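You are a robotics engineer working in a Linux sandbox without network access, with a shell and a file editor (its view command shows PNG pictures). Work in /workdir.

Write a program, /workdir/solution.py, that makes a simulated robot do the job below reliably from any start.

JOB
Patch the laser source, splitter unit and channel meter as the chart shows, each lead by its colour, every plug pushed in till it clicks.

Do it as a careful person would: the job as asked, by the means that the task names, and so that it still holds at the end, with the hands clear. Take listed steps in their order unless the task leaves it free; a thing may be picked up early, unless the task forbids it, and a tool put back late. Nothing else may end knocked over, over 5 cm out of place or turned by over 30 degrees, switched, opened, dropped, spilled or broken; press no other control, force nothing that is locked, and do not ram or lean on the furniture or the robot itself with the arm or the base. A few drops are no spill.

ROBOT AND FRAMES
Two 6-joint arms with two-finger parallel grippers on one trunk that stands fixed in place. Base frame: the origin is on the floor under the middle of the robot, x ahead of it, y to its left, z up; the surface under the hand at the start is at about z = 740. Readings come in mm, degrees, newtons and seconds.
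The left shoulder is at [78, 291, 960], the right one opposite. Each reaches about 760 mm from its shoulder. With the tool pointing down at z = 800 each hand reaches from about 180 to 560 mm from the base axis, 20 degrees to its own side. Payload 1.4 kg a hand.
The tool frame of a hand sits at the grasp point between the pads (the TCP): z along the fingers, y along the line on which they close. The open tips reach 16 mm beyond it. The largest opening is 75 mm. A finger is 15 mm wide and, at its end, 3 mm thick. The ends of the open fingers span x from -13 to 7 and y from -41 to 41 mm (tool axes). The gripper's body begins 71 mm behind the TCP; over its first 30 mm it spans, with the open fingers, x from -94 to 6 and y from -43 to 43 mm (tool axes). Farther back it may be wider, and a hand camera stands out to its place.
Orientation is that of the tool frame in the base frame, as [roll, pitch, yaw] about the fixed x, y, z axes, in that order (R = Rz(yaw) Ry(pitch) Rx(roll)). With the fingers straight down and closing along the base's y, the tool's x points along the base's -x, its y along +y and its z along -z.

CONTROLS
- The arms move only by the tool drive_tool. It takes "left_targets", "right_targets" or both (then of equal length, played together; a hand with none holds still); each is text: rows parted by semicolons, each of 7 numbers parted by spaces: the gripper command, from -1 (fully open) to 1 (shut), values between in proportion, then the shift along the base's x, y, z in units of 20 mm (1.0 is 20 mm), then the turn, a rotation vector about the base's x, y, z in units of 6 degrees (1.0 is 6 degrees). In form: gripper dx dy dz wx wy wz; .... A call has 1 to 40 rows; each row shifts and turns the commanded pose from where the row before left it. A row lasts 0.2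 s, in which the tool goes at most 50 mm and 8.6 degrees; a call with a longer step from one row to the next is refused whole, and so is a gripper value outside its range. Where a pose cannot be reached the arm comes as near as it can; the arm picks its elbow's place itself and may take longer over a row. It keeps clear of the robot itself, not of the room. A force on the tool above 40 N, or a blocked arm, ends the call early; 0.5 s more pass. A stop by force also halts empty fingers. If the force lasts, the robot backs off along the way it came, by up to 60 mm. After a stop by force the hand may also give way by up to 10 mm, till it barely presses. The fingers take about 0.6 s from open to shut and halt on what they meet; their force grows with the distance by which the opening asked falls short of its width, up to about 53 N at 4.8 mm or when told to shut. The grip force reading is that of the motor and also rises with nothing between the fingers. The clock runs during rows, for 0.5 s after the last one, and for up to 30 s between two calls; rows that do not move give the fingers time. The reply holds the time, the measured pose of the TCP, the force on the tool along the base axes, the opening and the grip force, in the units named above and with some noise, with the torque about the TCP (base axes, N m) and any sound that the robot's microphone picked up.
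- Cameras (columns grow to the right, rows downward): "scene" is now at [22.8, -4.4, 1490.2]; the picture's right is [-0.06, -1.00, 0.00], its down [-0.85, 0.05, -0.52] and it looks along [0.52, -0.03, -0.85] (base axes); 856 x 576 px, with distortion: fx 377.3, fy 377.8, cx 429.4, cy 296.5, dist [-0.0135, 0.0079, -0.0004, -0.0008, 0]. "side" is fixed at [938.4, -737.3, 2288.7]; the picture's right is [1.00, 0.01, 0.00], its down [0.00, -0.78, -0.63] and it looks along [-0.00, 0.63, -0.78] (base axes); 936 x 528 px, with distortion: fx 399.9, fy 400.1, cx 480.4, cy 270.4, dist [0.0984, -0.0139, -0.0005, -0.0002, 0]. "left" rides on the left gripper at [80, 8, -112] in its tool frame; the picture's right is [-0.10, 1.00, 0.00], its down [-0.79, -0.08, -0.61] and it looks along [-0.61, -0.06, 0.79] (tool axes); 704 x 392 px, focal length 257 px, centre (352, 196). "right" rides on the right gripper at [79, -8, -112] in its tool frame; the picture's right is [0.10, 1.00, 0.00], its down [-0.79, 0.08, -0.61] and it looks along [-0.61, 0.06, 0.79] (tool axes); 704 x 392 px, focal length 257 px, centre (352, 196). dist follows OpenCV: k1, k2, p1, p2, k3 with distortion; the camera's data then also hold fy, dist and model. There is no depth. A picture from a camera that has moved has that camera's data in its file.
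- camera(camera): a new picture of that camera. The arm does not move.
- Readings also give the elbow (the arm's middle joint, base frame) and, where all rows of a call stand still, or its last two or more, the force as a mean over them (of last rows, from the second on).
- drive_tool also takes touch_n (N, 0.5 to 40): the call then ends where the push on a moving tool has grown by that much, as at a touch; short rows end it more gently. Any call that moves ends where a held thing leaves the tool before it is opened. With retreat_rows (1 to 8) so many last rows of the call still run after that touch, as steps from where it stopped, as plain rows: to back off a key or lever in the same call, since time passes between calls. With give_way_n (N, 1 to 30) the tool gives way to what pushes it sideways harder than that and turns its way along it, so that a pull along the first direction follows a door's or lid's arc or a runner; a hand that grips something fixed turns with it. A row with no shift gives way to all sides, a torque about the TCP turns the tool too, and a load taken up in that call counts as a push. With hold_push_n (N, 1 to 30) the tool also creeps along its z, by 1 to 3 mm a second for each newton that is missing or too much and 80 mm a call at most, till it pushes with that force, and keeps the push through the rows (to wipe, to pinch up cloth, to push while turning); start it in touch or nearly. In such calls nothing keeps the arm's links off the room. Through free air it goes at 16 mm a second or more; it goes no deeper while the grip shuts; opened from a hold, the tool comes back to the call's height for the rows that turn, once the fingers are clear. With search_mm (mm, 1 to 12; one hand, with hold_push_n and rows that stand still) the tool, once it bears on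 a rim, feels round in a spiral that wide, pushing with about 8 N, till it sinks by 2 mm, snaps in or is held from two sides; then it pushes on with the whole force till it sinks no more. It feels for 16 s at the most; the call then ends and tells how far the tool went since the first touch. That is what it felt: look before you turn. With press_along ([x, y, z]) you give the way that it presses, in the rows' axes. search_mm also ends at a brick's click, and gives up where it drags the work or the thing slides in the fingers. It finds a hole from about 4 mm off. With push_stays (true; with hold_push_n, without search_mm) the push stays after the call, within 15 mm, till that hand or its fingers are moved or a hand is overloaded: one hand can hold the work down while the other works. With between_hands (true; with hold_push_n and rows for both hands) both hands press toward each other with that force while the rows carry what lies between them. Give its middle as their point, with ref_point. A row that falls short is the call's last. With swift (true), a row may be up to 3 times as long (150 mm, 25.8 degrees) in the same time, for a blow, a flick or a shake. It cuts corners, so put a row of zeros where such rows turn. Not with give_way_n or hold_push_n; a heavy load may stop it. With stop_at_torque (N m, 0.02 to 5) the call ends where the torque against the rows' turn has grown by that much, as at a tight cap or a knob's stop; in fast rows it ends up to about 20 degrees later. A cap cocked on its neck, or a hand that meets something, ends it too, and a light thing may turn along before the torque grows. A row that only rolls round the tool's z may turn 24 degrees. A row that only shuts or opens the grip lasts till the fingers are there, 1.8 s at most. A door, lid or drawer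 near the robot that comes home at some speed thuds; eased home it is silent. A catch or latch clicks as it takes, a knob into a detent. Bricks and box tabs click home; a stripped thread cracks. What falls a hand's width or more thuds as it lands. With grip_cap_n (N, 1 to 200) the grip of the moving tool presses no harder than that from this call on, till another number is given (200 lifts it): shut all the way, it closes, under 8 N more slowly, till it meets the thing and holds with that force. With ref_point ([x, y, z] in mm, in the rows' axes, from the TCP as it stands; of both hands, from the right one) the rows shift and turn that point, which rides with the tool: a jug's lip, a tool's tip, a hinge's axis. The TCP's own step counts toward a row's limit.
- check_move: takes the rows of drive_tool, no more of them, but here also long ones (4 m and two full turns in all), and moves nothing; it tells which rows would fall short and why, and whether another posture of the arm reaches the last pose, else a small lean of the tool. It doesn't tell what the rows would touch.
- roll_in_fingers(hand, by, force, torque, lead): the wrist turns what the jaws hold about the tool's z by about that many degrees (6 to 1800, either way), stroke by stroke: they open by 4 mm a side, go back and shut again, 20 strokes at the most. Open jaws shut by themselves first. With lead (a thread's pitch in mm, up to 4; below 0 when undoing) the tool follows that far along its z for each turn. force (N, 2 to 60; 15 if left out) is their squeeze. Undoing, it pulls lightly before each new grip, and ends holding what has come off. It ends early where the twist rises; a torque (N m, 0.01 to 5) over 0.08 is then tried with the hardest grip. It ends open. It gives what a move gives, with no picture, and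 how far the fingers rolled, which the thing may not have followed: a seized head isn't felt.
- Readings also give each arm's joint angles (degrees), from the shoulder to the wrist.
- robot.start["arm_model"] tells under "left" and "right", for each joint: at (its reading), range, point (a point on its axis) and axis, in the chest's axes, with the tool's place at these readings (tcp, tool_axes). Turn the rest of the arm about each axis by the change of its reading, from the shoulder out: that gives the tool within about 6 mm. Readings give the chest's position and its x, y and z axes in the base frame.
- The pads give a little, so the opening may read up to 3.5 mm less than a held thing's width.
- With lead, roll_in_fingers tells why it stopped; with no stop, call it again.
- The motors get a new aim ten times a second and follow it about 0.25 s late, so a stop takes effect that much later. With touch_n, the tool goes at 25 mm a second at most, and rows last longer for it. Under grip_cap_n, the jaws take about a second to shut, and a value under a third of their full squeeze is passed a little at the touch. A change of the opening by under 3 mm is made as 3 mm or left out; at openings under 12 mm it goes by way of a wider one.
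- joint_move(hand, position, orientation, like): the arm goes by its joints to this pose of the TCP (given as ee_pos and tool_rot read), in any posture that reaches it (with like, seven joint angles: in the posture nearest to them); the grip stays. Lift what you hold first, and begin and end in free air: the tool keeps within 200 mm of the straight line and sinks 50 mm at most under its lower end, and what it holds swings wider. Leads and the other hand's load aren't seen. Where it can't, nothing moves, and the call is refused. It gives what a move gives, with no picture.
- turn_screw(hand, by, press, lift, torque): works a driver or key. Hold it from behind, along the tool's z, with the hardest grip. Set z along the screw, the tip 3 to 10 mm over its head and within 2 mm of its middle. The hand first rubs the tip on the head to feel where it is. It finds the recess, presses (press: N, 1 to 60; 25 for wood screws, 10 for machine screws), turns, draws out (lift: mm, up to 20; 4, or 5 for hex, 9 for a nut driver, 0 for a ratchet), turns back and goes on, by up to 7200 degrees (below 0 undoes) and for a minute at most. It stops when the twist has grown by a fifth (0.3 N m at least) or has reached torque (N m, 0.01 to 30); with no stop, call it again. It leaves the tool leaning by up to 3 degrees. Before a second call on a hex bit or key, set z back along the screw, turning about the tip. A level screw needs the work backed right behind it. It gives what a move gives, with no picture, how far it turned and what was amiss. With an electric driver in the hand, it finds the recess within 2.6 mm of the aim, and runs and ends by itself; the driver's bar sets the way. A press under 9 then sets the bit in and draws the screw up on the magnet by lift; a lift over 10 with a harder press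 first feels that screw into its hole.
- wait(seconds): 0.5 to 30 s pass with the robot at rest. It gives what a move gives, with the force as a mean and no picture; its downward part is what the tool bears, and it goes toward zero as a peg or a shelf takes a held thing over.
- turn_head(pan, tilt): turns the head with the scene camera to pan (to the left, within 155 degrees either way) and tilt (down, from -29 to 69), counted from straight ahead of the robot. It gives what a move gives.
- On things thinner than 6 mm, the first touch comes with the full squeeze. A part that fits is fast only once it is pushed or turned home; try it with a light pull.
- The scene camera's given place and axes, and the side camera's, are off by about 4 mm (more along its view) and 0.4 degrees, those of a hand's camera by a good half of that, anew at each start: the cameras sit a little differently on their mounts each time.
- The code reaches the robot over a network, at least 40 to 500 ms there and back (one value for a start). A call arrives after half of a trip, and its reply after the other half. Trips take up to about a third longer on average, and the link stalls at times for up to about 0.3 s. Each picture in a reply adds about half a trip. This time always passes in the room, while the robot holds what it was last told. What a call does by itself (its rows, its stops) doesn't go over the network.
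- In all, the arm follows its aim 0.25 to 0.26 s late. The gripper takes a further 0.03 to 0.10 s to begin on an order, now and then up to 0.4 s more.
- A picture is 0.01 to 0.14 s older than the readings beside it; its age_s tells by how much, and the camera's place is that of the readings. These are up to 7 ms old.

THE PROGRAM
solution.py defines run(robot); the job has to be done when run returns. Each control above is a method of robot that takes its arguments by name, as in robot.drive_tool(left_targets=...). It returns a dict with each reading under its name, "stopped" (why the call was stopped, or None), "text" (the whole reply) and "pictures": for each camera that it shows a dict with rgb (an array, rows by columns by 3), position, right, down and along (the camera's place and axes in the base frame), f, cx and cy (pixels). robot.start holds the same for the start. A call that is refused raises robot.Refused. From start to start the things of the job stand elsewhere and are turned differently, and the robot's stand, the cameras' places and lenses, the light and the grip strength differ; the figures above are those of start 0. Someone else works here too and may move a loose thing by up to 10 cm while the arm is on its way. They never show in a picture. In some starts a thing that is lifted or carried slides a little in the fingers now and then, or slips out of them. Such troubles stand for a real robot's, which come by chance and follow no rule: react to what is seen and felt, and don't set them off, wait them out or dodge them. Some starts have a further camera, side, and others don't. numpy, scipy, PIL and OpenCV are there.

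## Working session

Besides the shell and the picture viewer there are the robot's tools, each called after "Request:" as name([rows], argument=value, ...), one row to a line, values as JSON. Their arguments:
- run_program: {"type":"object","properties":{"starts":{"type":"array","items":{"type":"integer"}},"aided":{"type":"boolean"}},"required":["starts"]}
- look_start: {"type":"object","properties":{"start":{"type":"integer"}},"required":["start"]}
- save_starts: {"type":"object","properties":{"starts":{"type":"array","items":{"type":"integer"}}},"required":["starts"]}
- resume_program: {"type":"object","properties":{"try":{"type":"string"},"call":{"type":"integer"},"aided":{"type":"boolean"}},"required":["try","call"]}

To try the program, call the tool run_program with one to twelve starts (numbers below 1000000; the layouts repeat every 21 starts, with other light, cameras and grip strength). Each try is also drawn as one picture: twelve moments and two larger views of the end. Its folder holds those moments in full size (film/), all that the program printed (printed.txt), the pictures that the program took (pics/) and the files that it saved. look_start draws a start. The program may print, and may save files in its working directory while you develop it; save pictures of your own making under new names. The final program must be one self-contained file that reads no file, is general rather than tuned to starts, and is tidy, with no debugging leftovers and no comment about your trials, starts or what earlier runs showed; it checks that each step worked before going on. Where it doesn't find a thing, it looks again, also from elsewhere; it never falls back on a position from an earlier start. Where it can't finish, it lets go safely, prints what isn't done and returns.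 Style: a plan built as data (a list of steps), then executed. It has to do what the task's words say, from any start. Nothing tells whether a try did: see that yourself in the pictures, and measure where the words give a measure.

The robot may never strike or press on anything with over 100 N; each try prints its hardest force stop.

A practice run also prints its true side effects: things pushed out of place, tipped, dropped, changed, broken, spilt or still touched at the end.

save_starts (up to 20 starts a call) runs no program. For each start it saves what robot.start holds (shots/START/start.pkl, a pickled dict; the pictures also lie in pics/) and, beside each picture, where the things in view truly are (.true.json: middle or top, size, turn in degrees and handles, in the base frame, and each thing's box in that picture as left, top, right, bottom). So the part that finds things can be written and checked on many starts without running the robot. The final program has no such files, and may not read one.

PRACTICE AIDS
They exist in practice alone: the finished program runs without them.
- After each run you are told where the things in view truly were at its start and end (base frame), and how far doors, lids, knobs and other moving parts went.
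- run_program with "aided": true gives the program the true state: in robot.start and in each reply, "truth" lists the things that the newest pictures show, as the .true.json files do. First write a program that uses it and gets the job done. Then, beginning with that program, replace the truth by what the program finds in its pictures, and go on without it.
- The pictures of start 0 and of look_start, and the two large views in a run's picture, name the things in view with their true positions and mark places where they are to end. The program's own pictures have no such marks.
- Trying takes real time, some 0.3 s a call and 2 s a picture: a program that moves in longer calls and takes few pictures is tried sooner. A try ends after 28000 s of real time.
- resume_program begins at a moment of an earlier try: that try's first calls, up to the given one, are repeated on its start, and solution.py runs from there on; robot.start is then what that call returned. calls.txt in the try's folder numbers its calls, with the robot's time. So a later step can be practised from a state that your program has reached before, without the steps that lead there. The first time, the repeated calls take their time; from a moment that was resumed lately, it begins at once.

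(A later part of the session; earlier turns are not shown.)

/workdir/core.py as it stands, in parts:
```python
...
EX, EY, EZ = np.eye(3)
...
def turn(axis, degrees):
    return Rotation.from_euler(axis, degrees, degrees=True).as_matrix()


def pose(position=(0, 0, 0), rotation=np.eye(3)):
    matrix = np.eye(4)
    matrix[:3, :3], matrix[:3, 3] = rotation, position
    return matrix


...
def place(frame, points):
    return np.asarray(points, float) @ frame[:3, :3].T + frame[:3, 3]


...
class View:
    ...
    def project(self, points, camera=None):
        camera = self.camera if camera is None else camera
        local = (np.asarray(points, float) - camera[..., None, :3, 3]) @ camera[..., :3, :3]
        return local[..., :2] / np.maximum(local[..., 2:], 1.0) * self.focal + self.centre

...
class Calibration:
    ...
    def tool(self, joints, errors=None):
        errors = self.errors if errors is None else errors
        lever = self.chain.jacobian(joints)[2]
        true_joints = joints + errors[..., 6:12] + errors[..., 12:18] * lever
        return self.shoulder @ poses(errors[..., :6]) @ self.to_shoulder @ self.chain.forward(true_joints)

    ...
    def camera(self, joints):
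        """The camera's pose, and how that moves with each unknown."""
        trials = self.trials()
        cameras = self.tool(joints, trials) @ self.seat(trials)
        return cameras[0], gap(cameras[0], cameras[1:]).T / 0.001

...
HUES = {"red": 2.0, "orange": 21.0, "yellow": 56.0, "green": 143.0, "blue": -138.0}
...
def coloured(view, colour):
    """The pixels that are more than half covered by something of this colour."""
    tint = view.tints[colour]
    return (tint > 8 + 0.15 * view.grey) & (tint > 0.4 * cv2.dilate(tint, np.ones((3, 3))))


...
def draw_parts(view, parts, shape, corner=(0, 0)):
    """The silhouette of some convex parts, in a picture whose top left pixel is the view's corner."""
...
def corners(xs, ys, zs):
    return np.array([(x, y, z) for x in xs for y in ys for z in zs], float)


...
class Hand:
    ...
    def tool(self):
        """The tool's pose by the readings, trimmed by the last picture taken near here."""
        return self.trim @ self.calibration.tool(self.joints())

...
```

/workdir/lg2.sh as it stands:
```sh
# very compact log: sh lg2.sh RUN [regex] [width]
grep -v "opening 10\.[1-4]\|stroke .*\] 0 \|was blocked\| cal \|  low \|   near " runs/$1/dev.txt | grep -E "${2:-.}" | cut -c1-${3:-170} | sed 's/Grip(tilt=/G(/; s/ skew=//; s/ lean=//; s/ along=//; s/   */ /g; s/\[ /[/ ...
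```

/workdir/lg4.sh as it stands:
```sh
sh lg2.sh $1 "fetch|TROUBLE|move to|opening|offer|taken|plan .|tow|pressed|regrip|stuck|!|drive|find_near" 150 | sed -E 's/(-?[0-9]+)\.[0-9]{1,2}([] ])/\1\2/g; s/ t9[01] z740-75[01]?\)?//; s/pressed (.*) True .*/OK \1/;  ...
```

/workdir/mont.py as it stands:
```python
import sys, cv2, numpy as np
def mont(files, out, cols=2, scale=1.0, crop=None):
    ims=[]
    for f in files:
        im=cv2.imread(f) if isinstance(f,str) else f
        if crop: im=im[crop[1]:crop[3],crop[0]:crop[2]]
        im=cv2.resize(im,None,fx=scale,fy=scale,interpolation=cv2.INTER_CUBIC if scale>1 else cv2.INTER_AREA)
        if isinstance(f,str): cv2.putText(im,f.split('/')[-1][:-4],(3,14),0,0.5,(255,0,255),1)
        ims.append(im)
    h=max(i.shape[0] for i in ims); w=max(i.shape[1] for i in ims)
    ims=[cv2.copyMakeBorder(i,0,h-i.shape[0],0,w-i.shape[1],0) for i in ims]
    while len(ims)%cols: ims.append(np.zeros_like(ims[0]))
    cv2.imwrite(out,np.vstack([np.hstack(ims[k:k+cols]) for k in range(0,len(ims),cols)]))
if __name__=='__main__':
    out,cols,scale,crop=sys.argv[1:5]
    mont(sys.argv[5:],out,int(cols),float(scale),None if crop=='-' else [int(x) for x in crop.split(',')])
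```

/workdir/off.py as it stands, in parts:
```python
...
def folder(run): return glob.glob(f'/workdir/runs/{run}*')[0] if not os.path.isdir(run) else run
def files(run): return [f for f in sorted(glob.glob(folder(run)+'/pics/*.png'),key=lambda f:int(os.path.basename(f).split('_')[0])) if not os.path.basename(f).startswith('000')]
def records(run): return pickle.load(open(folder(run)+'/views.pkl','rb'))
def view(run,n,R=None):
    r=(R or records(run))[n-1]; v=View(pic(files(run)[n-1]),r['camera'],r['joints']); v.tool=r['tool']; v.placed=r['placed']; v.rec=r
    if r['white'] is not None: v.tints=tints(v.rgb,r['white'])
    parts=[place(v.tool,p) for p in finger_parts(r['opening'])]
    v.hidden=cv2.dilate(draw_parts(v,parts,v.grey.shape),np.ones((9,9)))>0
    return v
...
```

View /workdir/v/a.png

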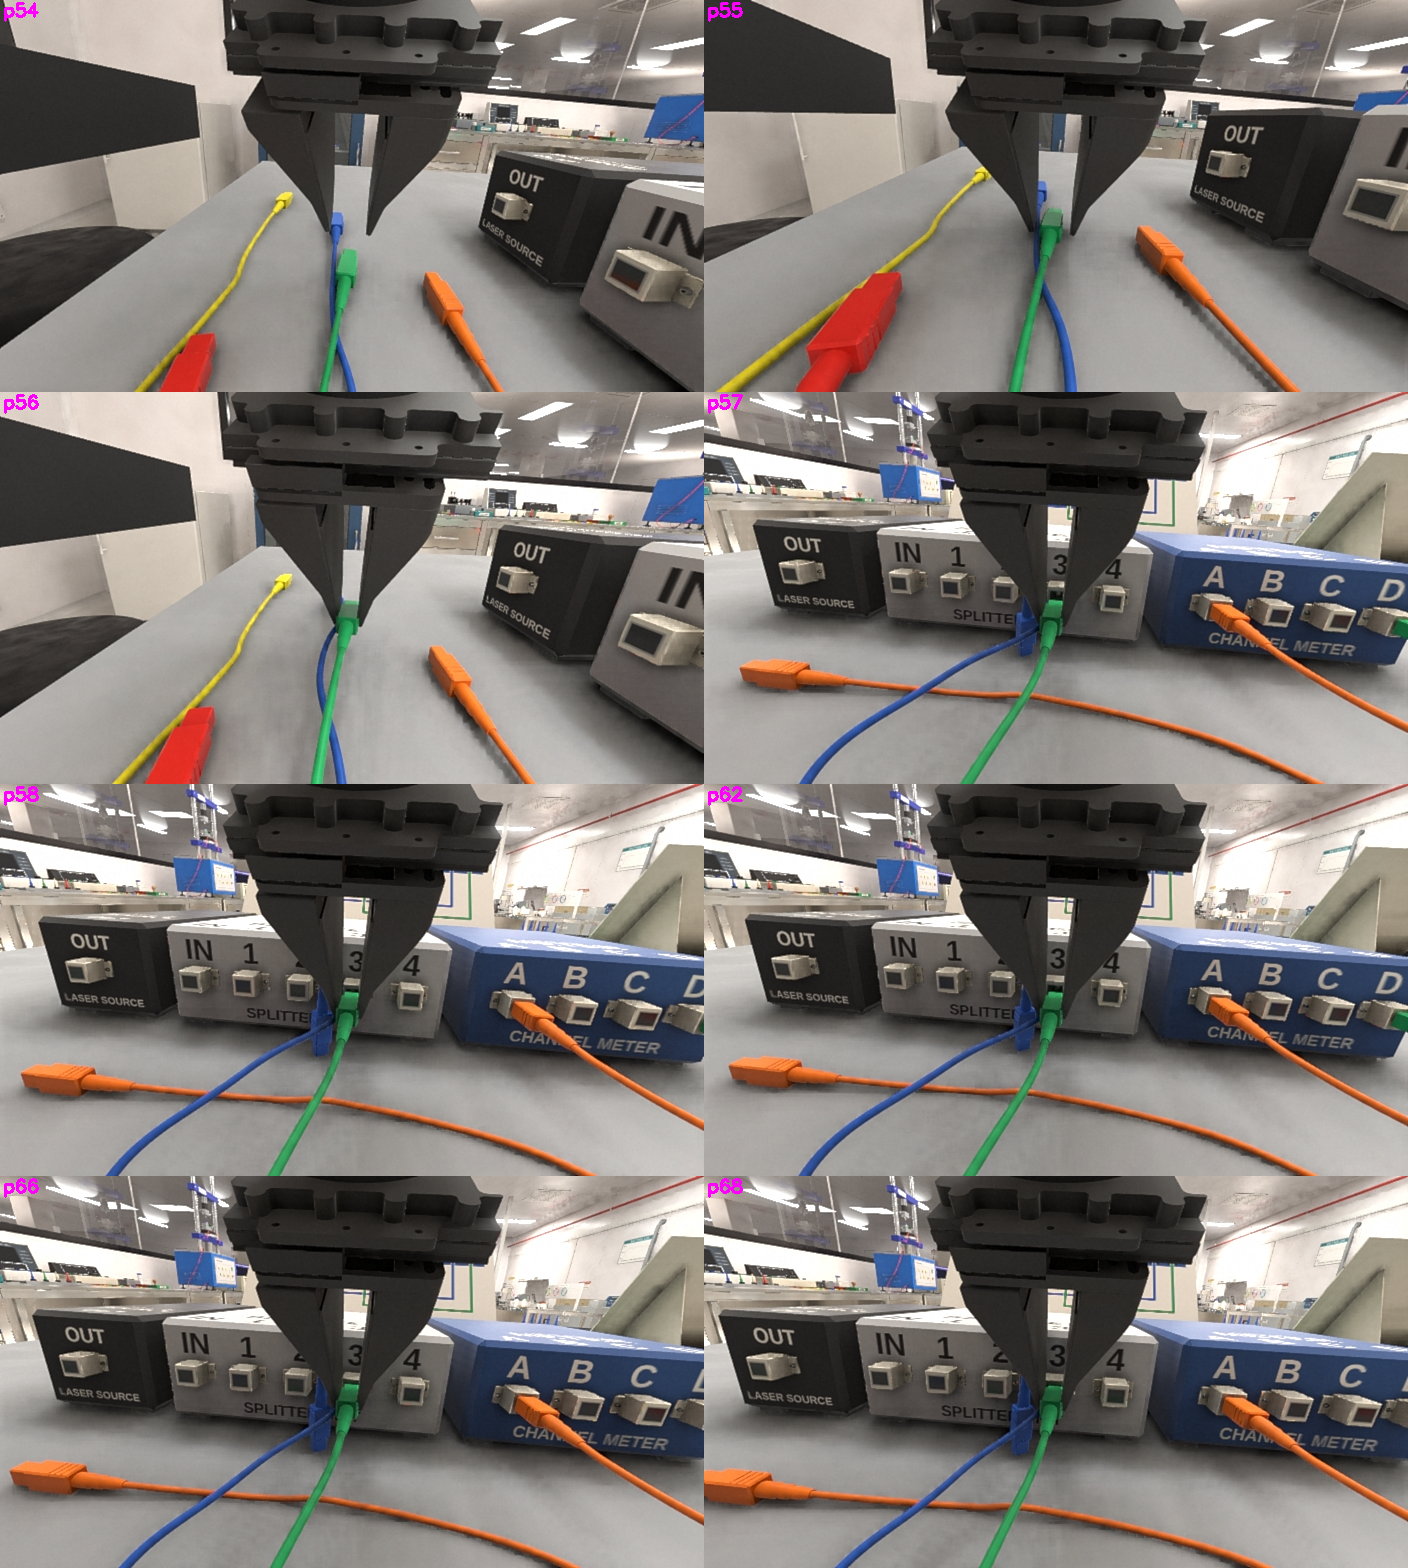

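```bash
cd /workdir && sh lg2.sh 051_start9 'opening|run in|draw back|hold|fetch' 170 | sed -n 10,22p; sh lg4.sh 051_start18 | cut -c1-170 | head -90
```

```text
[207 p 56 256] hold 0.88 [-0.1 -0.38 1.9] 10.2 T(342 197 765 y80 t89 z759-770)
[225 p 57 272] hold 0.81 [-0.03 0.41 -0.29] 10.2 T(415 37 781 y0 t90 z776-786)
[240 p 62 284] hold 0.8 [-0. 0.07 0.49] 10.2 T(417 36 782 y0 t90 z777-787)
[266 p 69 322] fetch blue C [-130.26 -278.56 4.81] -91 right G(20,180,0,-41.0) 3.1 T(326 -178 745 y-90 t93 z739-752)
[276 p 71 331] opening 5.1
[276 p 71 331] draw back
[290 p 72 351] fetch blue C [-149.01 -210.22 4.7] -52 right G(35,0,0,-22.5) 1.5 T(290 -114 745 y-52 t90 z740-750)
[301 p 75 362] hold 0.86 [0.42 -0.92 4.21] 10.2 T(289 -116 772 y-51 t90 z766-777)
[308 p 76 370] hold 0.68 [0.12 0.85 -5.44] 10.2 T(417 -146 782 y0 t90 z777-787)
[331 p 81 412] fetch red 4 [-172.7 81.43 4.92] 97 right G(35,0,0,-22.5) 2.9 T(287 130 745 y97 t90 z740-750)
[351 p 85 430] hold 0.78 [0.07 -0.41 2.16] 10.2 T(285 127 763 y96 t90 z758-768)
[365 p 86 443] hold 0.83 [0.16 0.45 0.47] 10.2 T(416 1 782 y0 t91 z777-788)
[390 p 92 484] fetch orange 2 [-64.31 128.77 4.21] 92 right G(35,-12,0,-22.5) 1.2 T(395 172 746 y3 t90 z740-751)
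43 p20 plan A(5,-329) D(-24,-245)
46 p21 fetch orange A [5 -329 5] -83 right G(35,180,0,-22.5) 0 T(458 -228 745 y-83
55 p23 move to [-52 -337 4] -84 -0.0
67 p24 fetch orange A [-52 -336 5.] -86 right G(35,0,0,-22.5) 0 T(401 -234 745 y-85
69 p25 fetch green D [-35 -231 4] -87 right G(35,12,0,-22.5) 1 T(419 -129 745 y-87
69 p25 plan A(-54,-336) 1(-124,201) IN(-145,-231) 3(-20,266) D(-35,-232) 2(-54,177) 4(-173,119) B(-164,-392) C(-126,-309) OUT(-109,279)
71 p26 fetch orange A [-51 -335 5] -86 right G(35,0,0,-22.5) 0 T(401 -234 745 y-85
140 p43 OK A
145 p44 fetch blue 1 [-128 203 5] 89 right G(40,0,0,-22.5) 10 T(331 249 745 y88
211 p61 OK 1
218 p62 fetch yellow IN [-130 -233 4] -87 left G(35,0,0,-22.5) 7 T(324 -130 746 y-177
233 p65 opening 9.1
233 p65 TROUBLE IN the yellow plug lies on its narrow side
239 p66 fetch yellow IN [-129 -233 4] -84 right G(3,12,0,-9.0) 7 T(323 -130 746 y-1752
249 p68 opening 9.1
269 p68 offer -70 118 45
273 p70 offered 0 [-3 -2 -1 1 3 -0] -2.74
281 p70 opening 10.5
283 p72 taken [-3 2 -0 -0 -0 0]
288 p72 opening 10.5
447 p125 TROUBLE IN the yellow plug does not find the mouth of port IN
449 p125 move to [-121 3 4] -45 0.0
462 p126 fetch yellow IN [-127 3 5] -45 right G(20,180,0,-41.0) 6 T(314 95 755 y-45 t92 z748-761
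472 p128 opening 5.6
473 p128 move to [-86 -112 4] -65 -0.0
494 p130 fetch yellow IN [-88 -115 5] -52 right G(20,180,0,-22.5) 4 T(353 -20 746 y-52 t88 z740-75
504 p132 move to [-206 -281 4] -97 -0.0
526 p133 fetch yellow IN [-206 -281 4] -98 left G(35,0,0,-22.5) 0 T(253 -178 745 y-97
563 p141 OK IN
568 p142 fetch green 3 [-20 266 4] 92 left G(20,0,0,-22.5) 0 T(436 314 745 y92
578 p144 move to [-74 271 4] 91 0.0
590 p145 fetch green 3 [-72 270 4] 93 left G(35,0,0,-22.5) 0 T(384 320 746 y93 t87 z739-753)
627 p153 OK 3
634 p154 fetch green D [-35 -219 4] -86 right G(30,12,0,-22.5) 1 T(418 -117 745 y-87
670 p163 OK D
676 p164 fetch orange 2 [-49 144 5] 76 left G(30,0,0,-22.5) 0 T(400 195 745 y76
712 p172 OK 2
720 p173 fetch red 4 [-174 118 4] 87 right G(35,0,0,-22.5) 0 T(282 167 745 y86
757 p181 OK 4
761 p182 fetch red B [-161 -381 4] -89 right G(35,0,0,-22.5) 0 T(293 -280 745 y-89
798 p190 OK B
804 p191 fetch blue C [-86 -82 5.] 106 right G(30,0,0,-22.5) 5 T(379 -36 745 y-75 t97 z737-754)
865 p204 pressed C False [2 0 0] T(432 -147 780 y-180 t95 z773-787)
881 p208 regrip [-0 0 0 -0 -0 -0]
885 p208 pressed C False [6 -1 0] T(434 -147 781 y-179 t92 z775-787)
886 p208 drive ["row 1 (row 1: the arm can't take that pose from this posture; short by 0 mm and 3 degrees)"]
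886 p208 TROUBLE3 press the right arm stopped: right hand out of reach, approached as far as the arm can
893 p209 find_near [] 0 9.84
900 p212 find_near [] 0 6.57
907 p215 fetch yellow OUT [-106 -3 4] 92 left G(35,180,0,-9.0) 6 T(350 45 747 y-904)
919 p217 opening 8.8
919 p217 TROUBLE OUT there is no free place for the yellow plug
919 p217 TROUBLE2 OUT there is no free place for the yellow plug
930 p218 find_near [] 0 1.85
930 p218 fetch yellow OUT [-108 -8 4] 93 right G(20,0,0,-41.0) 6 T(349 40 746 y-88
943 p220 TROUBLE OUT the fingers do not come down beside the yellow plug
947 p221 find_near [] 0 11.09
947 p221 fetch yellow OUT [-90 -5 4] 67 right G(35,0,0,-22.5) 20 T(350 8 752 y-152 t75 z739-764)
950 p222 TROUBLE OUT the yellow plug is not under the fingers
954 p223 find_near [] 0 6.93
954 p223 fetch yellow OUT [-78 -12 4] 44 right G(20,-20,0,-14) 32 T(350 8 752 y-152 t75 z739-764)
957 p224 TROUBLE OUT the yellow plug is not under the fingers
962 p225 find_near [] 0 8.16
970 p228 find_near [] 0 5.63
970 p228 fetch yellow OUT [-115 -51 4] 122 right G(20,20,0,-41.0) 19 T(350 8 752 y-155 t75 z739-76
991 p230 find_near [] 0 2.39
991 p230 fetch yellow OUT [-112 -48 4] 101 left G(35,180,0,-22.5) 25 T(338 6 747 y-103
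1008 p232 find_near [] 0 11.33
1016 p235 find_near [] 0 2.08
1016 p235 fetch yellow OUT [-115 -61 4] 80 left G(20,-160,0,-41.0) 19 T(336 -4 748 y-98
1024 p237 TROUBLE OUT the fingers do not come down beside the yellow plug
1029 p238 fetch yellow OUT [-113 -52 5] 81 right G(20,20,0,-41.0) 22 T(339 -5 747 y-100
1037 p240 TROUBLE OUT the fingers do not come down beside the yellow plug
1042 p241 find_near [] 0 3.27
1042 p241 fetch yellow OUT [-111 -50 5] 82 left G(20,180,0,-41.0) 30 T(340 -5 747 y-994
1052 p243 opening 4.5
1053 p243 move to [-119 12 4] 37 -0.0
1072 p244 fetch yellow OUT [-140 19 5] 73 right G(3,0,0,-9.0) 0 T(307 69 752 y-117 t77 z738-765)
1080 p246 opening 13.3
1080 p246 move to [-132 15 4] 48 0.0
1098 p249 plan OUT(-132,16)
1110 p253 regrip [-0 0 0 0 -0 -0]
1111 p253 opening 10.5
1114 p253 OK C
1119 p254 find_near [] 0 1.7
1119 p254 fetch yellow OUT [-133 17 5] 59 right G(3,0,0,-9.0) 0 T(310 70 756 y-134 t68 z738-773)
1127 p256 opening 13.6
1127 p256 move to [-130 -14 4] 41 0.0
1138 p257 find_near [] 0 4.95
1150 p261 find_near [] 0 5.37
```

```bash
cd /workdir && python3 off.py 051_start18 19,44,62,72,73,125,126,191,215,244 2 1.0; sh lg2.sh 051_start18 'enter|hold' 170 | sed -n 12,32p
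```

```text
[293 p 74 344] hold 0.52 [-0.26 0.11 1.62] 10.5 T(410 150 786 y0 t86 z779-793)
[309 p 80 356] enter [0. 0.] [1.59 2.95 -0.37] [4.16 9.58 0.36] T(427 160 786 y1 t87 z780-793)
[316 p 81 363] hold 0.45 [-0.26 -1.32 4.85] 10.5 T(413 151 788 y0 t87 z781-795)
[332 p 87 374] enter [0. 0.] [4.35 1.24 1.64] [4.36 1.21 1.66] T(427 152 789 y0 t87 z782-796)
[337 p 88 380] hold 0.49 [0.21 -0.36 7.2] 10.5 T(416 150 786 y0 t87 z780-793)
[349 p 92 390] enter [0. 0.] [-3.86 3.76 -4.39] [-1.36 7.96 -3.45] T(427 159 779 y0 t93 z772-786)
[353 p 93 394] hold 0.44 [0.24 0.41 -1.28] 10.5 T(416 152 783 y0 t94 z777-790)
[367 p 98 404] enter [0. 0.] [-1.23 -1.83 0.21] [-1.21 -1.74 0.13] T(427 149 782 y-1 t93 z776-789)
[370 p 99 408] hold 0.41 [0.02 0.33 -1.06] 10.5 T(417 152 783 y0 t93 z776-789)
[384 p104 418] enter [0. 0.] [-1.13 -0.98 0.31] [-1.1 -0.96 0.25] T(427 150 782 y-1 t93 z776-789)
[387 p105 422] hold 0.46 [-0.13 -0.2 -1.97] 10.5 T(417 152 783 y0 t93 z776-790)
[403 p111 433] enter [0.25 0.] [-0.78 0.92 0.9] [-0.7 0.76 0.93] T(428 152 783 y0 t93 z777-790)
[407 p112 438] hold 0.45 [0.42 0.36 -2.15] 10.5 T(415 152 782 y0 t93 z775-788)
[423 p118 450] enter [0. -0.25] [-0.64 0.72 0.11] [-0.6 0.76 0.05] T(428 151 782 y0 t93 z775-789)
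[429 p119 456] hold 0.5 [-0.53 -0.59 -0.79] 10.5 T(417 151 782 y0 t93 z775-788)
[445 p125 467] enter [0. -0.5] [-1.62 -0.49 0.26] [-1.61 -0.49 0.2] T(428 150 782 y0 t93 z776-789)
[537 p136 591] hold 0.92 [-0.07 -0.3 1.26] 10.1 T(252 -175 765 y-97 t89 z760-771)
[545 p137 601] hold 0.9 [-0.17 0.45 -0.13] 10.1 T(415 152 782 y0 t90 z777-787)
[557 p141 611] enter [0. 0.] [0.59 0.03 -0.14] [3.35 0.02 -0.15] T(432 151 782 y0 t90 z777-787)
[602 p148 678] hold 0.89 [-0.3 -1.65 4.73] 10.1 T(383 319 770 y93 t87 z763-776)
[611 p149 690] hold 0.83 [-0.09 0.34 3.09] 10.1 T(417 36 782 y0 t87 z776-789)
```

View /workdir/v/a.png

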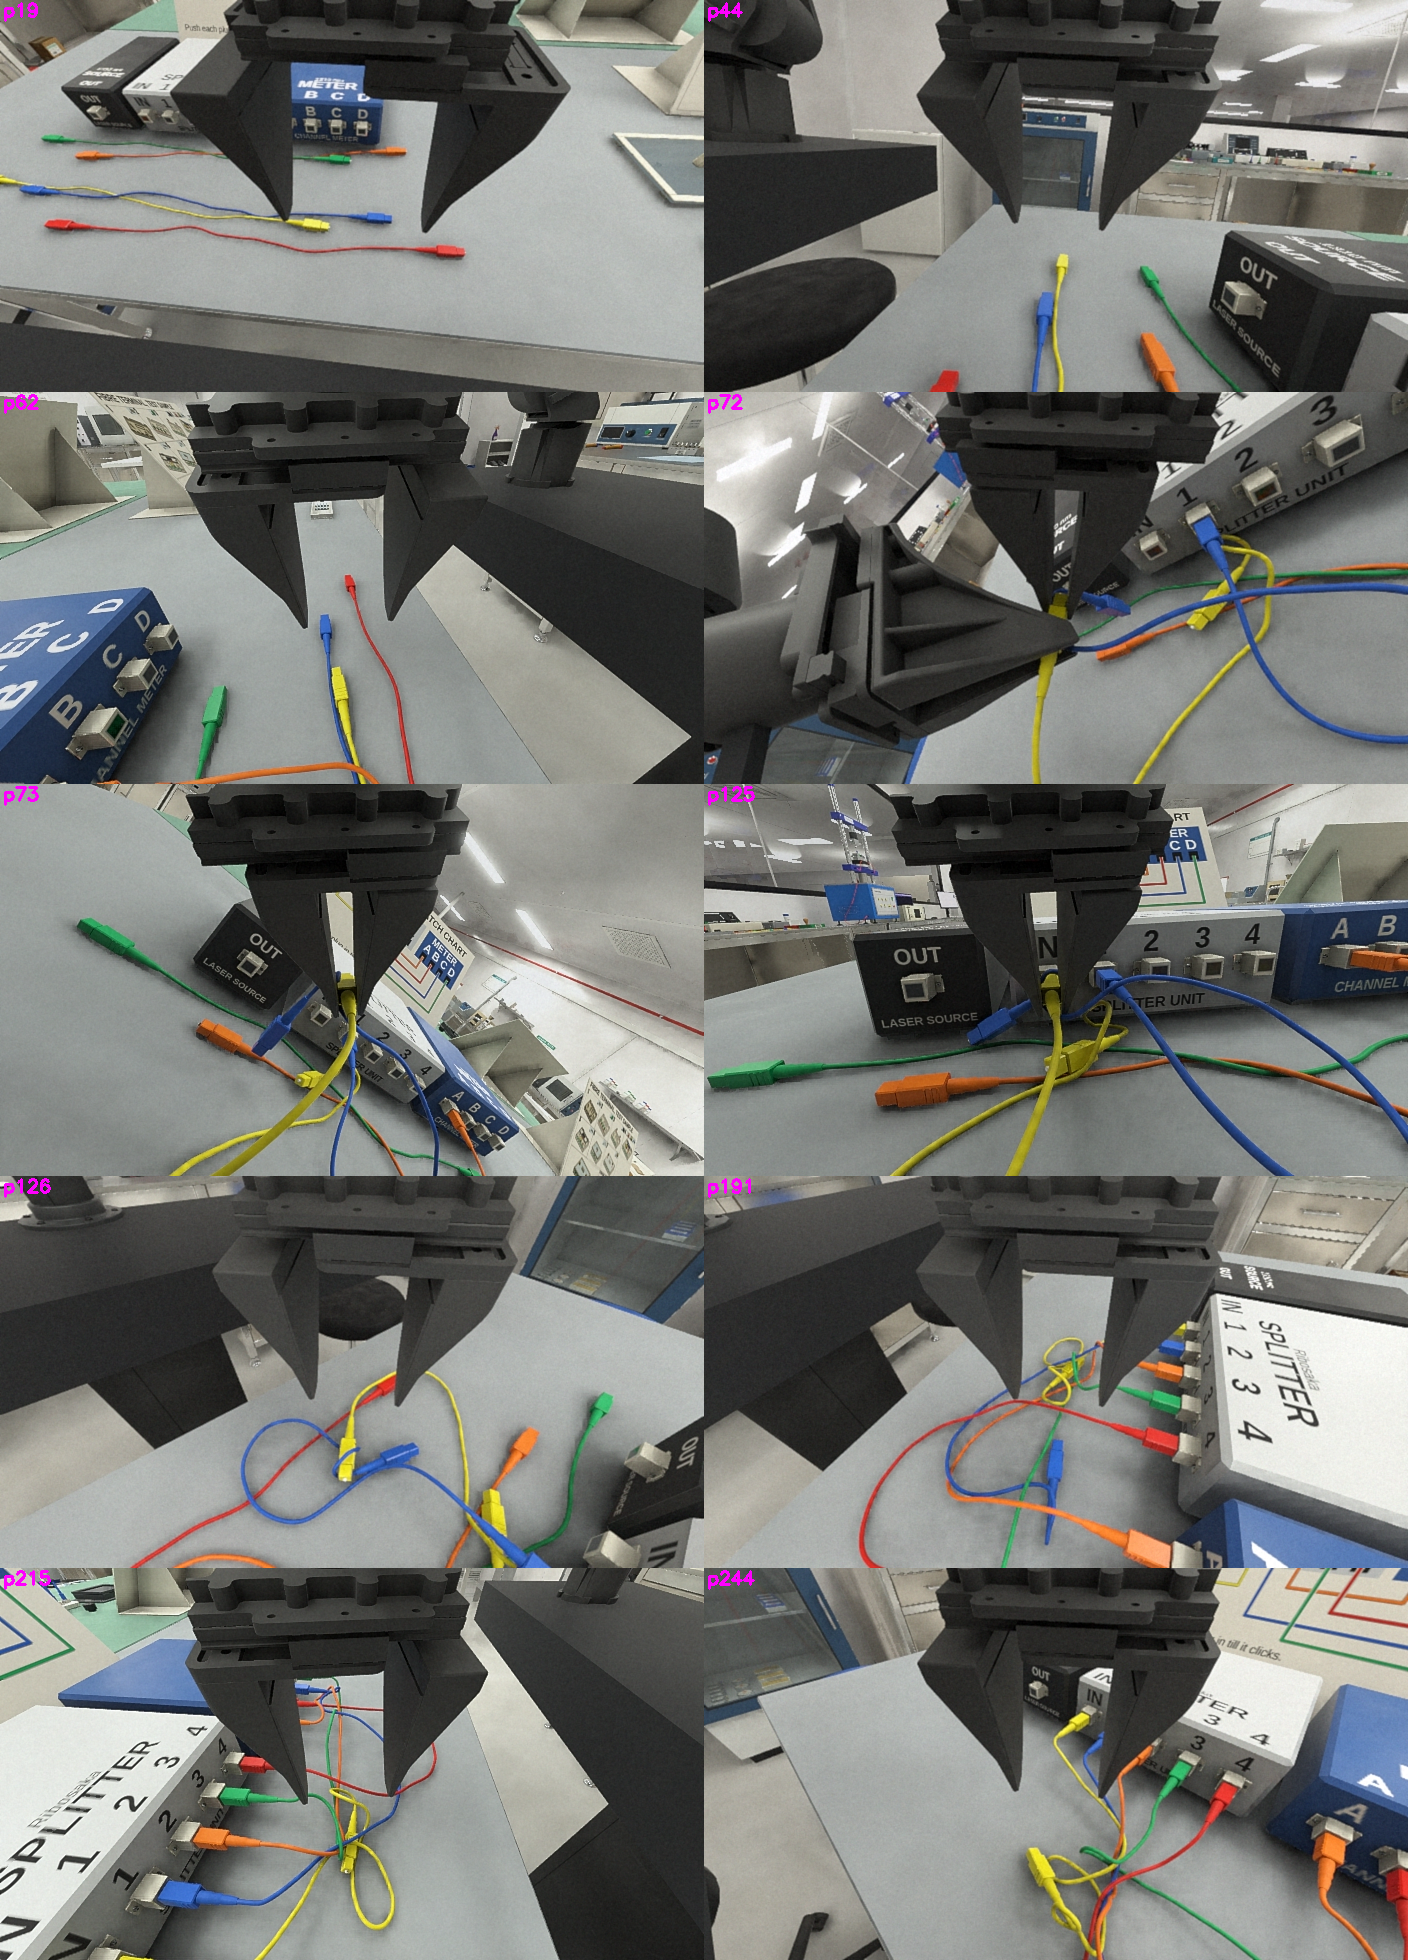

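```bash
cd /workdir
cat devrun.py | head -80; cat lg2.sh lg4.sh; head -c 1500 runs/051_start9/dev.txt; cat t_ent.py | head -30
```

```text
"""practice wrapper: logs, saved states, resume (resume.txt: state file [python statements])"""
import sys,os,zlib,pickle,shutil; sys.path.insert(0,'/workdir')
import core,devlog
from core import *
core.LOG=LOG=devlog.LOG; core.TRUTH=TRUTH=devlog.TRUTH; core.SAVE=devlog.SAVE
devlog.hook(vars(core))
def save(job):
    link=job.link; keep=(link.robot,link.readings,job.bench.points,job.panel.label_patches)
    link.robot=None; link.readings={k:v for k,v in keep[1].items() if k!='pictures'}; job.bench.points=None; job.panel.label_patches={}
    open(f"st_{devlog.N['calls']}.pkl",'wb').write(zlib.compress(pickle.dumps((job,dict(devlog.N)))))
    link.robot,link.readings,job.bench.points,job.panel.label_patches=keep
def load(name,robot=None):
    job,N=pickle.loads(zlib.decompress(open(name,'rb').read())); job.bench.points=Bench(None).points
    job.link.robot=robot
    if robot: job.link.readings.update(robot.start); devlog.N.update(N,pics=0)
    devlog.G['job']=job
    return job
for _n in ('hover','press','put_down','plug_in'):
    def _w(f):
        def g(self,*a,**k):
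            if self.link.robot and not (f.__name__=='press' and a[0] in self.home): save(self)
            return f(self,*a,**k)
        return g
    setattr(Job,_n,_w(getattr(Job,_n)))
def run(robot,state=None,code='job.work()'):
    shutil.copy('/workdir/core.py','core_used.py')
    try:
        if state is None: return core.run(robot)
        job=load('/workdir/runs/'+state,robot); exec(code,dict(globals(),job=job))
    finally: devlog.SAVE(devlog.G['job'])
_load=load
def load(name,robot=None):
    job=_load(name,robot)
    for k,v in dict(bad_places={p:[] for p in PORTS},on_side=set()).items():
        if not hasattr(job,k): setattr(job,k,v)
    return job
_load2=load
def load(name,robot=None):
    job=_load2(name,robot)
    if not hasattr(job.link,'adrift'): job.link.adrift=set()
    job.bad_places={p:[x if isinstance(x,tuple) else (x,35) for x in v] for p,v in job.bad_places.items()}
    return job
_load3=load
def load(name,robot=None):
    job=_load3(name,robot)
    if not hasattr(job,'brushings'): job.brushings=Counter()
    return job
# very compact log: sh lg2.sh RUN [regex] [width]
grep -v "opening 10\.[1-4]\|stroke .*\] 0 \|was blocked\| cal \|  low \|   near " runs/$1/dev.txt | grep -E "${2:-.}" | cut -c1-${3:-170} | sed 's/Grip(tilt=/G(/; s/ skew=//; s/ lean=//; s/ along=//; s/   */ /g; s/\[ /[/g; s/ \]/]/g'
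sh lg2.sh $1 "fetch|TROUBLE|move to|opening|offer|taken|plan .|tow|pressed|regrip|stuck|!|drive|find_near" 150 | sed -E 's/(-?[0-9]+)\.[0-9]{1,2}([] ])/\1\2/g; s/ t9[01] z740-75[01]?\)?//; s/pressed (.*) True .*/OK \1/; s/^\[([0-9]+) p ?([0-9]+) +[0-9]+\]/\1 p\2/' | uniq -f 2
[  17 p  8    18] cal left [454.19  78.32 739.92] 8 ['OUT', 'IN', '1', '2', '3', '4', 'A', 'B', 'C', 'D']
[  36 p 17    41] cal right [471.8   73.31 740.48] 8 ['OUT', 'IN', '1', '2', '3', '4', 'A', 'B', 'C', 'D']
[  36 p 17    41] plan 
[  45 p 21    53] plan 
[  45 p 21    53] plan 
[  45 p 21    53] plan D(-96,-198) A(-84,-346) 3(-90,180) C(-129,-289) 4(-171,79) 2(-44,145) 1(-114,216) IN(-219,-230) OUT(-166,278) B(-112,-426)
[  48 p 22    66]  fetch green D [ -98.52 -196.07    4.58] -91 right Grip(tilt=35, skew=180, lean=0, along=-22.5) 0.1 T(358 -96 745 y-91 t90 z740-750)
[  51 p 23    69]   low 0.96 [ -98.67 -196.23    4.38]
[  55 p 24    72]   touch share 1.0 miss [-0.36  0.57  1.05] [ -98.88 -195.83    4.68] True T(358 -96 745 y-91 t90 z740-750)
[  56 p 24    74]   opening 10.2
[  56 p 24    74]   move to [-151.51 -178.96    4.9 ] -46.05 -0.0
[  64 p 24    84]   laid T(290 -86 745 y-57 t90 z740-750)
[  67 p 25    92]  fetch green D [-150.54 -183.74    4.5 ] -57 right Grip(tilt=30, skew=0, lean=0, along=-22.5) 1.4 T(290 -86 745 y-57 t90 z740-750)
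[  70 p 26    94]   low 0.95 [-149.98 -184.88    4.15]
[  76 p 27    99]   touch share 0.96 miss [-1.54 -0.59  0.4 ] [-149.73 -185.64    3.78] True T(290 -86 745 y-57 t90 z740-750)
[  77 p 27   101]   opening 10.2
[  79 p 28   103]   hold 0.86 [ 0.55 -0.41  1.01] 10.2 T(288 -89 769 y-57 t90 z764-774)
[  92 p 29   115]   hold 0.82 [-0.02  0.58 -0.68] 10.2 T(415 -184 783 y0 t90 z778-788)
[  99 p 32   118]    near [0.  0.3] [-4.62 import re,glob,sys,numpy as np
np.set_printoptions(precision=2,suppress=True,linewidth=200)
def nums(s): return [float(x) for x in re.findall(r'-?\d+\.?\d*(?:e-?\d+)?',s)]
rows=[];fails=[]
for f in sorted(sum([glob.glob(f'runs/{p}*/dev.txt') for p in sys.argv[1:]],[])):
    first=None;tries=[];h=None;hs=[];over=False
    for l in open(f):
        b=l[l.index(']')+1:].strip()
        if b.startswith('opening'): hs=[];tries=[]
        if b.startswith('fetch'): over=False
        if b.startswith('taken'): over=True
        if b.startswith('hold'):
            v=nums(b.split('T(')[0]); hs.append(v)
        if b.startswith('enter') and hs:
            v=nums(b.split('T(')[0]); a,s=np.array(v[-6:-3]),np.array(v[-3:])
            if s[0]>a[0]+1.5 and s[0]>1:
                rows.append((f[5:-8],over,len(tries),hs[0][2],hs[-1][1],hs[-1][2],hs[-1][3],hs[-1][0],a[0],s[0],s[1],s[2]))
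                for t in tries[-1:]: fails.append((t[0],*(t[1:]-s[1:])))
            else: tries.append(a)
for r in rows: print(r[0],int(r[1]),r[2],np.array(r[3:]))
A=np.array([r[3:] for r in rows if not r[1]])
print(len(A),'mean',A.mean(0),'sd',A.std(0))
for name,cols,y in (('z~sz',[2],8),('z~sz,x',[2,6],8),('z~sz,pitch,x',[2,3,6],8),('y~sy',[1],7)):
    X=np.column_stack([A[:,cols],np.ones(len(A))]); c=np.linalg.lstsq(X,A[:,y],rcond=None)[0]; print(name,c,(A[:,y]-X@c).std())
print(np.array(fails))
```

```bash
cd /workdir && cat > t_hh.py <<'E'
# statistics of foreign leads between the pads at touch, and near the fingertips after the lift
from off import *
import re
from multiprocessing import Pool
def between(v,colour,gape):
    tips=place(v.tool,corners((-11,6),(0,),(16,))); low=tips[np.argmin(tips[:,2])]
    ahead=np.cross(v.tool[:3,1]*[1,1,0],EZ); ahead/=np.linalg.norm(ahead)
    if ahead@(low-v.camera[:3,3])<0: ahead=-ahead
    fr=pose(low*[1,1,0],turn('z',np.degrees(np.arctan2(ahead[1],ahead[0]))))
    pts=place(fr,corners(np.arange(-10,11),np.arange(-gape/2-1,gape/2+1.1),(1.5,)))
    px=np.round(v.project(pts)).astype(int); px=np.clip(px,0,[703,391])
    f=np.any([coloured(v,c) for c in HUES if c!=colour],axis=0)
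    return int(f[px[:,1],px[:,0]].sum())
def near(v,colour):
    parts=[place(v.tool,corners((-12,7),(-9,9),(4,19)))]
    z=draw_parts(v,parts,v.grey.shape)>0
    return {c:int((coloured(v,c)&z).sum()) for c in HUES if c!=colour and (coloured(v,c)&z).sum()>3}
def one(run):
    out=[];R=records(run);cur=None
    for l in open(folder(run)+'/dev.txt'):
        m=re.match(r'\[ *(\d+) p *(\d+) +\d+\] *(.*)',l)
        if not m: continue
        call,p,b=int(m[1]),int(m[2]),m[3]
        if b.startswith('fetch') and 'Grip' in b:
            g=re.search(r'tilt=(\d+), skew=(-?\d+), lean=(-?\d+), along=(-?[\d.]+)\) ([-\d.]+)',b)
            cur=dict(run=run,colour=b.split()[1],grip=g.groups()[:4],cost=float(g[5]),holds=[]); out.append(cur)
        elif cur and b.startswith('touch'): cur['p']=p; cur['n']=between(view(run,p,R),cur['colour'],R[p-1]['opening'])
        elif cur and b.startswith('run in'): cur['in']=b.split()[2]
        elif cur and b.startswith('opening') and 'w' not in cur: cur['w']=b.split()[1]
        elif cur and b.startswith('hold') and len(cur['holds'])<2: cur['holds'].append((p,near(view(run,p,R),cur['colour'])))
    return [c for c in out if 'p' in c]
runs=sorted(os.path.basename(r) for k in ('044','045','048','051') for r in glob.glob(f'runs/{k}_*'))
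with Pool(4) as P: res=sum(P.map(one,runs),[])
pickle.dump(res,open('hh.pkl','wb'))
print(len(res))
for c in res:
    if c['holds'] and (c['n']>0 or c['cost']>4 or c['holds'][0][1]): print(c['run'],c['colour'],c['grip'][:2],'cost',c['cost'],'in',c.get('in'),'p',c['p'],'n',c['n'],'w',c.get('w'),c['holds'])
E
nproc; time python3 t_hh.py
```

```text
2
413
044_start10 blue ('35', '0') cost 0.3 in None p 38 n 0 w 10.2 [(39, {'green': 12}), (40, {})]
044_start10 yellow ('35', '0') cost 2.9 in None p 82 n 1 w 10.2 [(83, {}), (84, {})]
044_start10 orange ('35', '0') cost 0.1 in None p 92 n 84 w 10.2 [(93, {'red': 20, 'blue': 57}), (94, {'red': 55, 'blue': 44})]
044_start10 orange ('35', '0') cost 10.5 in None p 138 n 34 w 10.2 [(139, {}), (140, {'red': 8})]
044_start13 orange ('40', '-12') cost 1.4 in None p 42 n 1 w 10.1 [(43, {}), (44, {'red': 17})]
044_start13 blue ('30', '0') cost 1.3 in None p 67 n 0 w 10.1 [(68, {'yellow': 64}), (69, {})]
044_start13 orange ('3', '0') cost 2.3 in None p 154 n 0 w 8.7 [(161, {'red': 97, 'blue': 146}), (162, {'red': 51})]
044_start13 red ('3', '0') cost 0.6 in None p 190 n 0 w 8.7 [(197, {'orange': 10}), (198, {})]
044_start5 orange ('35', '0') cost 0.2 in None p 42 n 223 w 10.1 [(43, {}), (44, {'red': 28, 'yellow': 5})]
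044_start5 orange ('35', '0') cost 5.1 in None p 92 n 168 w 10.3 [(93, {'red': 35}), (94, {'red': 38})]
044_start5 orange ('25', '0') cost 0.6 in None p 211 n 0 w 10.1 [(212, {'red': 14}), (213, {})]
044_start5 green ('35', '0') cost 0.1 in None p 225 n 54 w 9.8 [(226, {}), (227, {'blue': 56})]
044_start8 blue ('35', '0') cost 0.1 in None p 27 n 0 w 10.3 [(28, {'red': 36, 'orange': 94, 'green': 17}), (29, {})]
044_start8 orange ('35', '0') cost 8.1 in None p 59 n 35 w 10.3 [(60, {'red': 15}), (61, {'red': 25, 'blue': 34})]
044_start8 orange ('35', '0') cost 0.1 in None p 95 n 0 w 10.3 [(96, {'red': 10}), (97, {'red': 6})]
044_start8 red ('35', '0') cost 7.2 in None p 104 n 62 w 10.3 [(105, {'orange': 5}), (106, {})]
045_start11 orange ('35', '0') cost 0.2 in None p 33 n 0 w 10.3 [(34, {'red': 9}), (35, {'red': 8})]
045_start11 yellow ('35', '0') cost 5.1 in None p 58 n 0 w 10.3 [(59, {'red': 43, 'orange': 21}), (60, {})]
045_start12 orange ('35', '0') cost 8.8 in None p 27 n 52 w 10.1 [(28, {'yellow': 9, 'green': 70}), (29, {})]
045_start12 yellow ('35', '0') cost 2.3 in None p 36 n 58 w 10.1 [(37, {'red': 54, 'orange': 13}), (38, {})]
045_start12 orange ('35', '12') cost 1.3 in None p 114 n 3 w 10.4 [(115, {'red': 7}), (116, {'red': 35, 'blue': 32})]
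045_start12 blue ('35', '0') cost 0.1 in None p 125 n 0 w 10.4 [(126, {'red': 29, 'orange': 15}), (127, {})]
045_start12 green ('35', '0') cost 1.0 in None p 134 n 0 w 10.4 [(135, {'orange': 29, 'yellow': 6, 'blue': 26}), (136, {'blue': 32})]
045_start2 orange ('35', '0') cost 0.1 in None p 55 n 0 w 9.9 [(56, {'red': 6}), (57, {'red': 32})]
045_start2 orange ('35', '0') cost 0.2 in None p 120 n 0 w 9.9 [(121, {'red': 8}), (122, {'red': 34, 'blue': 49})]
045_start2 green ('30', '0') cost 0.3 in None p 137 n 64 w 9.9 [(138, {}), (139, {'blue': 20})]
045_start20 orange ('35', '0') cost 0.1 in None p 55 n 0 w 9.9 [(56, {'red': 6}), (57, {'red': 32})]
045_start20 orange ('35', '0') cost 0.2 in None p 120 n 0 w 9.9 [(121, {'red': 8}), (122, {'red': 34, 'blue': 49})]
045_start20 green ('30', '0') cost 0.3 in None p 137 n 64 w 9.9 [(138, {}), (139, {'blue': 20})]
045_start3 blue ('40', '0') cost 11.0 in None p 24 n 78 w 10.3 [(25, {}), (26, {})]
045_start3 orange ('3', '0') cost 0.1 in None p 52 n 1 w 8.8 [(57, {'red': 66, 'blue': 157}), (58, {'red': 16})]
045_start7 green ('30', '0') cost 8.2 in None p 34 n 22 w 10.2 [(35, {}), (36, {'blue': 36})]
045_start7 blue ('35', '12') cost 20.8 in None p 52 n 159 w 10.3 [(53, {'red': 4, 'green': 100}), (54, {'green': 134})]
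045_start7 orange ('30', '0') cost 6.4 in None p 85 n 39 w 10.2 [(86, {'yellow': 25, 'green': 27}), (87, {'green': 19})]
045_start7 blue ('40', '0') cost 0.4 in None p 158 n 0 w 10.2 [(159, {'red': 20}), (160, {})]
045_start7 orange ('35', '0') cost 0.1 in None p 194 n 2 w 10.2 [(195, {'red': 4}), (196, {'red': 34, 'blue': 31})]
045_start7 green ('3', '0') cost 0.1 in None p 259 n 0 w 8.9 [(264, {'blue': 160}), (265, {})]
048_start11 orange ('35', '0') cost 0.2 in None p 36 n 0 w 10.3 [(37, {'red': 9, 'green': 39}), (38, {'red': 5})]
048_start11 yellow ('35', '0') cost 0.1 in None p 63 n 0 w 10.3 [(64, {'blue': 9}), (65, {})]
048_start11 orange ('35', '0') cost 0.1 in None p 130 n 3 w 10.4 [(131, {'red': 9}), (132, {'red': 23, 'blue': 46})]
048_start14 orange ('35', '0') cost 0.1 in None p 27 n 0 w 10.2 [(28, {'yellow': 10, 'green': 36}), (29, {'red': 8})]
048_start14 red ('3', '0') cost 0.1 in None p 96 n 0 w 8.8 [(101, {'orange': 10}), (102, {})]
048_start4 blue ('35', '0') cost 0.1 in None p 46 n 0 w 10.2 [(47, {'orange': 4}), (48, {})]
048_start4 blue ('35', '0') cost 0.1 in None p 54 n 0 w 10.2 [(55, {'red': 5, 'orange': 19}), (56, {})]
048_start4 orange ('35', '0') cost 9.8 in None p 63 n 90 w 10.2 [(64, {'red': 21, 'blue': 59}), (65, {'red': 45, 'blue': 38})]
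048_start4 orange ('30', '0') cost 0.3 in None p 104 n 104 w 10.2 [(105, {}), (106, {'red': 41})]
048_start6 orange ('35', '0') cost 0.1 in None p 44 n 0 w 10.3 [(45, {'green': 10}), (46, {'red': 16, 'blue': 32})]
048_start6 yellow ('35', '0') cost 0.1 in None p 105 n 0 w 10.3 [(106, {'red': 74, 'orange': 25}), (107, {})]
048_start6 red ('3', '0') cost 0.1 in None p 142 n 0 w 9.0 [(147, {'blue': 67}), (148, {})]
048_start7 orange ('35', '0') cost 1.9 in None p 34 n 6 w 10.2 [(35, {}), (36, {})]
048_start7 yellow ('35', '0') cost 0.1 in None p 74 n 0 w 10.2 [(75, {'green': 5, 'blue': 20}), (76, {})]
048_start9 orange ('40', '0') cost 0.4 in None p 24 n 0 w 10.2 [(25, {'red': 20}), (26, {'red': 8})]
048_start9 orange ('35', '12') cost 1.2 in None p 40 n 4 w 10.2 [(41, {'red': 7}), (42, {'red': 33, 'blue': 40})]
048_start9 blue ('35', '0') cost 0.1 in None p 55 n 0 w 10.2 [(56, {'green': 33}), (57, {})]
048_start9 green ('35', '0') cost 0.5 in None p 70 n 0 w 10.2 [(71, {'blue': 17}), (72, {'blue': 40})]
048_start9 red ('35', '0') cost 3.3 in None p 107 n 0 w 10.2 [(108, {'orange': 7}), (109, {})]
051_start1 blue ('35', '0') cost 1.6 in 30.5 p 57 n 55 w 9.8 [(58, {}), (59, {})]
051_start1 orange ('30', '0') cost 0.5 in None p 146 n 1 w 10.1 [(147, {'red': 10}), (148, {'red': 39, 'blue': 12})]
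051_start14 green ('3', '-12') cost 3.2 in 17.0 p 39 n 50 w 8.8 [(44, {}), (45, {})]
051_start14 orange ('35', '0') cost 0.1 in None p 61 n 0 w 10.2 [(62, {'red': 47, 'blue': 31}), (63, {'red': 10})]
051_start15 red ('25', '0') cost 4.6 in 46.5 p 51 n 11 w 10.2 [(52, {}), (53, {})]
051_start15 red ('3', '0') cost 0.1 in None p 92 n 0 w 9.0 [(97, {'orange': 6}), (98, {})]
051_start15 green ('35', '0') cost 0.1 in None p 140 n 0 w 10.2 [(141, {'red': 26, 'orange': 8, 'blue': 35}), (142, {'blue': 55})]
051_start15 blue ('40', '0') cost 0.4 in None p 174 n 31 w 10.2 [(175, {'yellow': 10}), (176, {})]
051_start16 blue ('35', '0') cost 1.6 in 30.5 p 57 n 55 w 9.8 [(58, {}), (59, {})]
051_start16 orange ('30', '0') cost 0.5 in None p 146 n 1 w 10.1 [(147, {'red': 10}), (148, {'red': 39, 'blue': 12})]
051_start17 orange ('35', '0') cost 4.4 in 46.5 p 42 n 88 w 10.1 [(43, {'yellow': 15, 'green': 85}), (44, {'red': 28, 'blue': 37})]
051_start17 green ('30', '0') cost 0.3 in None p 122 n 107 w 10.1 [(123, {}), (124, {})]
051_start18 orange ('35', '0') cost 0.3 in None p 28 n 1 w 10.1 [(29, {'red': 6}), (30, {'red': 24, 'blue': 48})]
051_start18 blue ('40', '0') cost 10.1 in None p 46 n 74 w 10.1 [(47, {'yellow': 47}), (48, {'yellow': 50})]
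051_start18 yellow ('3', '12') cost 7.9 in None p 68 n 30 w 9.1 [(73, {'blue': 14}), (74, {'orange': 30, 'green': 5, 'blue': 35})]
051_start18 orange ('30', '0') cost 0.3 in None p 166 n 76 w 10.1 [(167, {}), (168, {})]
051_start18 blue ('30', '0') cost 5.2 in None p 193 n 60 w 10.1 [(194, {'red': 31, 'orange': 73, 'yellow': 98}), (195, {})]
051_start19 orange ('25', '0') cost 0.7 in None p 28 n 2 w 10.2 [(29, {'red': 8}), (30, {'red': 18})]
051_start19 green ('35', '0') cost 3.4 in 30.5 p 37 n 27 w 10.3 [(38, {}), (39, {'blue': 23})]
051_start19 orange ('30', '0') cost 0.3 in None p 114 n 3 w 10.2 [(115, {'red': 7}), (116, {'red': 9})]
051_start19 red ('3', '12') cost 1.1 in None p 146 n 0 w 8.8 [(151, {'blue': 58}), (152, {})]
051_start9 green ('30', '0') cost 1.4 in None p 27 n 0 w 10.2 [(28, {'red': 6, 'blue': 6}), (29, {'yellow': 11, 'blue': 6})]
051_start9 orange ('25', '0') cost 0.8 in None p 42 n 2 w 10.2 [(43, {'red': 47}), (44, {'red': 26})]
051_start9 green ('35', '0') cost 9.8 in None p 55 n 46 w 10.4 [(56, {'blue': 31}), (57, {'blue': 39})]
051_start9 blue ('35', '0') cost 1.5 in None p 74 n 0 w 10.2 [(75, {'red': 17}), (76, {})]
051_start9 red ('35', '0') cost 2.9 in None p 84 n 0 w 10.2 [(85, {'orange': 23, 'yellow': 21}), (86, {})]
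051_start9 orange ('3', '0') cost 0.9 in None p 97 n 0 w 9.0 [(102, {'red': 55}), (103, {'red': 79, 'blue': 177})]
real	0m21.218s
user	0m32.903s
sys	0m7.849s
```

```bash
cd /workdir && cat > t_m.py <<'E'
from off import *
ims=[]
for a in sys.argv[3:]:
    run,ns=a.split(':')
    F=files(run)
    for n in ns.split(','):
        im=cv2.imread(F[int(n)-1])[::-1,::-1][170:330,260:440]
        im=cv2.resize(im,None,fx=float(sys.argv[2]),fy=float(sys.argv[2]),interpolation=cv2.INTER_CUBIC)
        cv2.putText(im,f'{run[1:3]}/{run[9:]} p{n}',(3,14),0,0.5,(255,0,255),1); ims.append(im)
mont(ims,'v/a.png',int(sys.argv[1]))
E
python3 t_m.py 6 1.3 044_start10:92,93,94,138,139,140 044_start5:92,93,94 044_start8:59,60,61 045_start7:52,53,54,85,86,87 051_start18:46,47,48 051_start9:55,56,57 045_start3:24,25,26 045_start12:27,28,29 048_start4:63,64,65 044_start8:104,105,106
```

```text
(no output)
```

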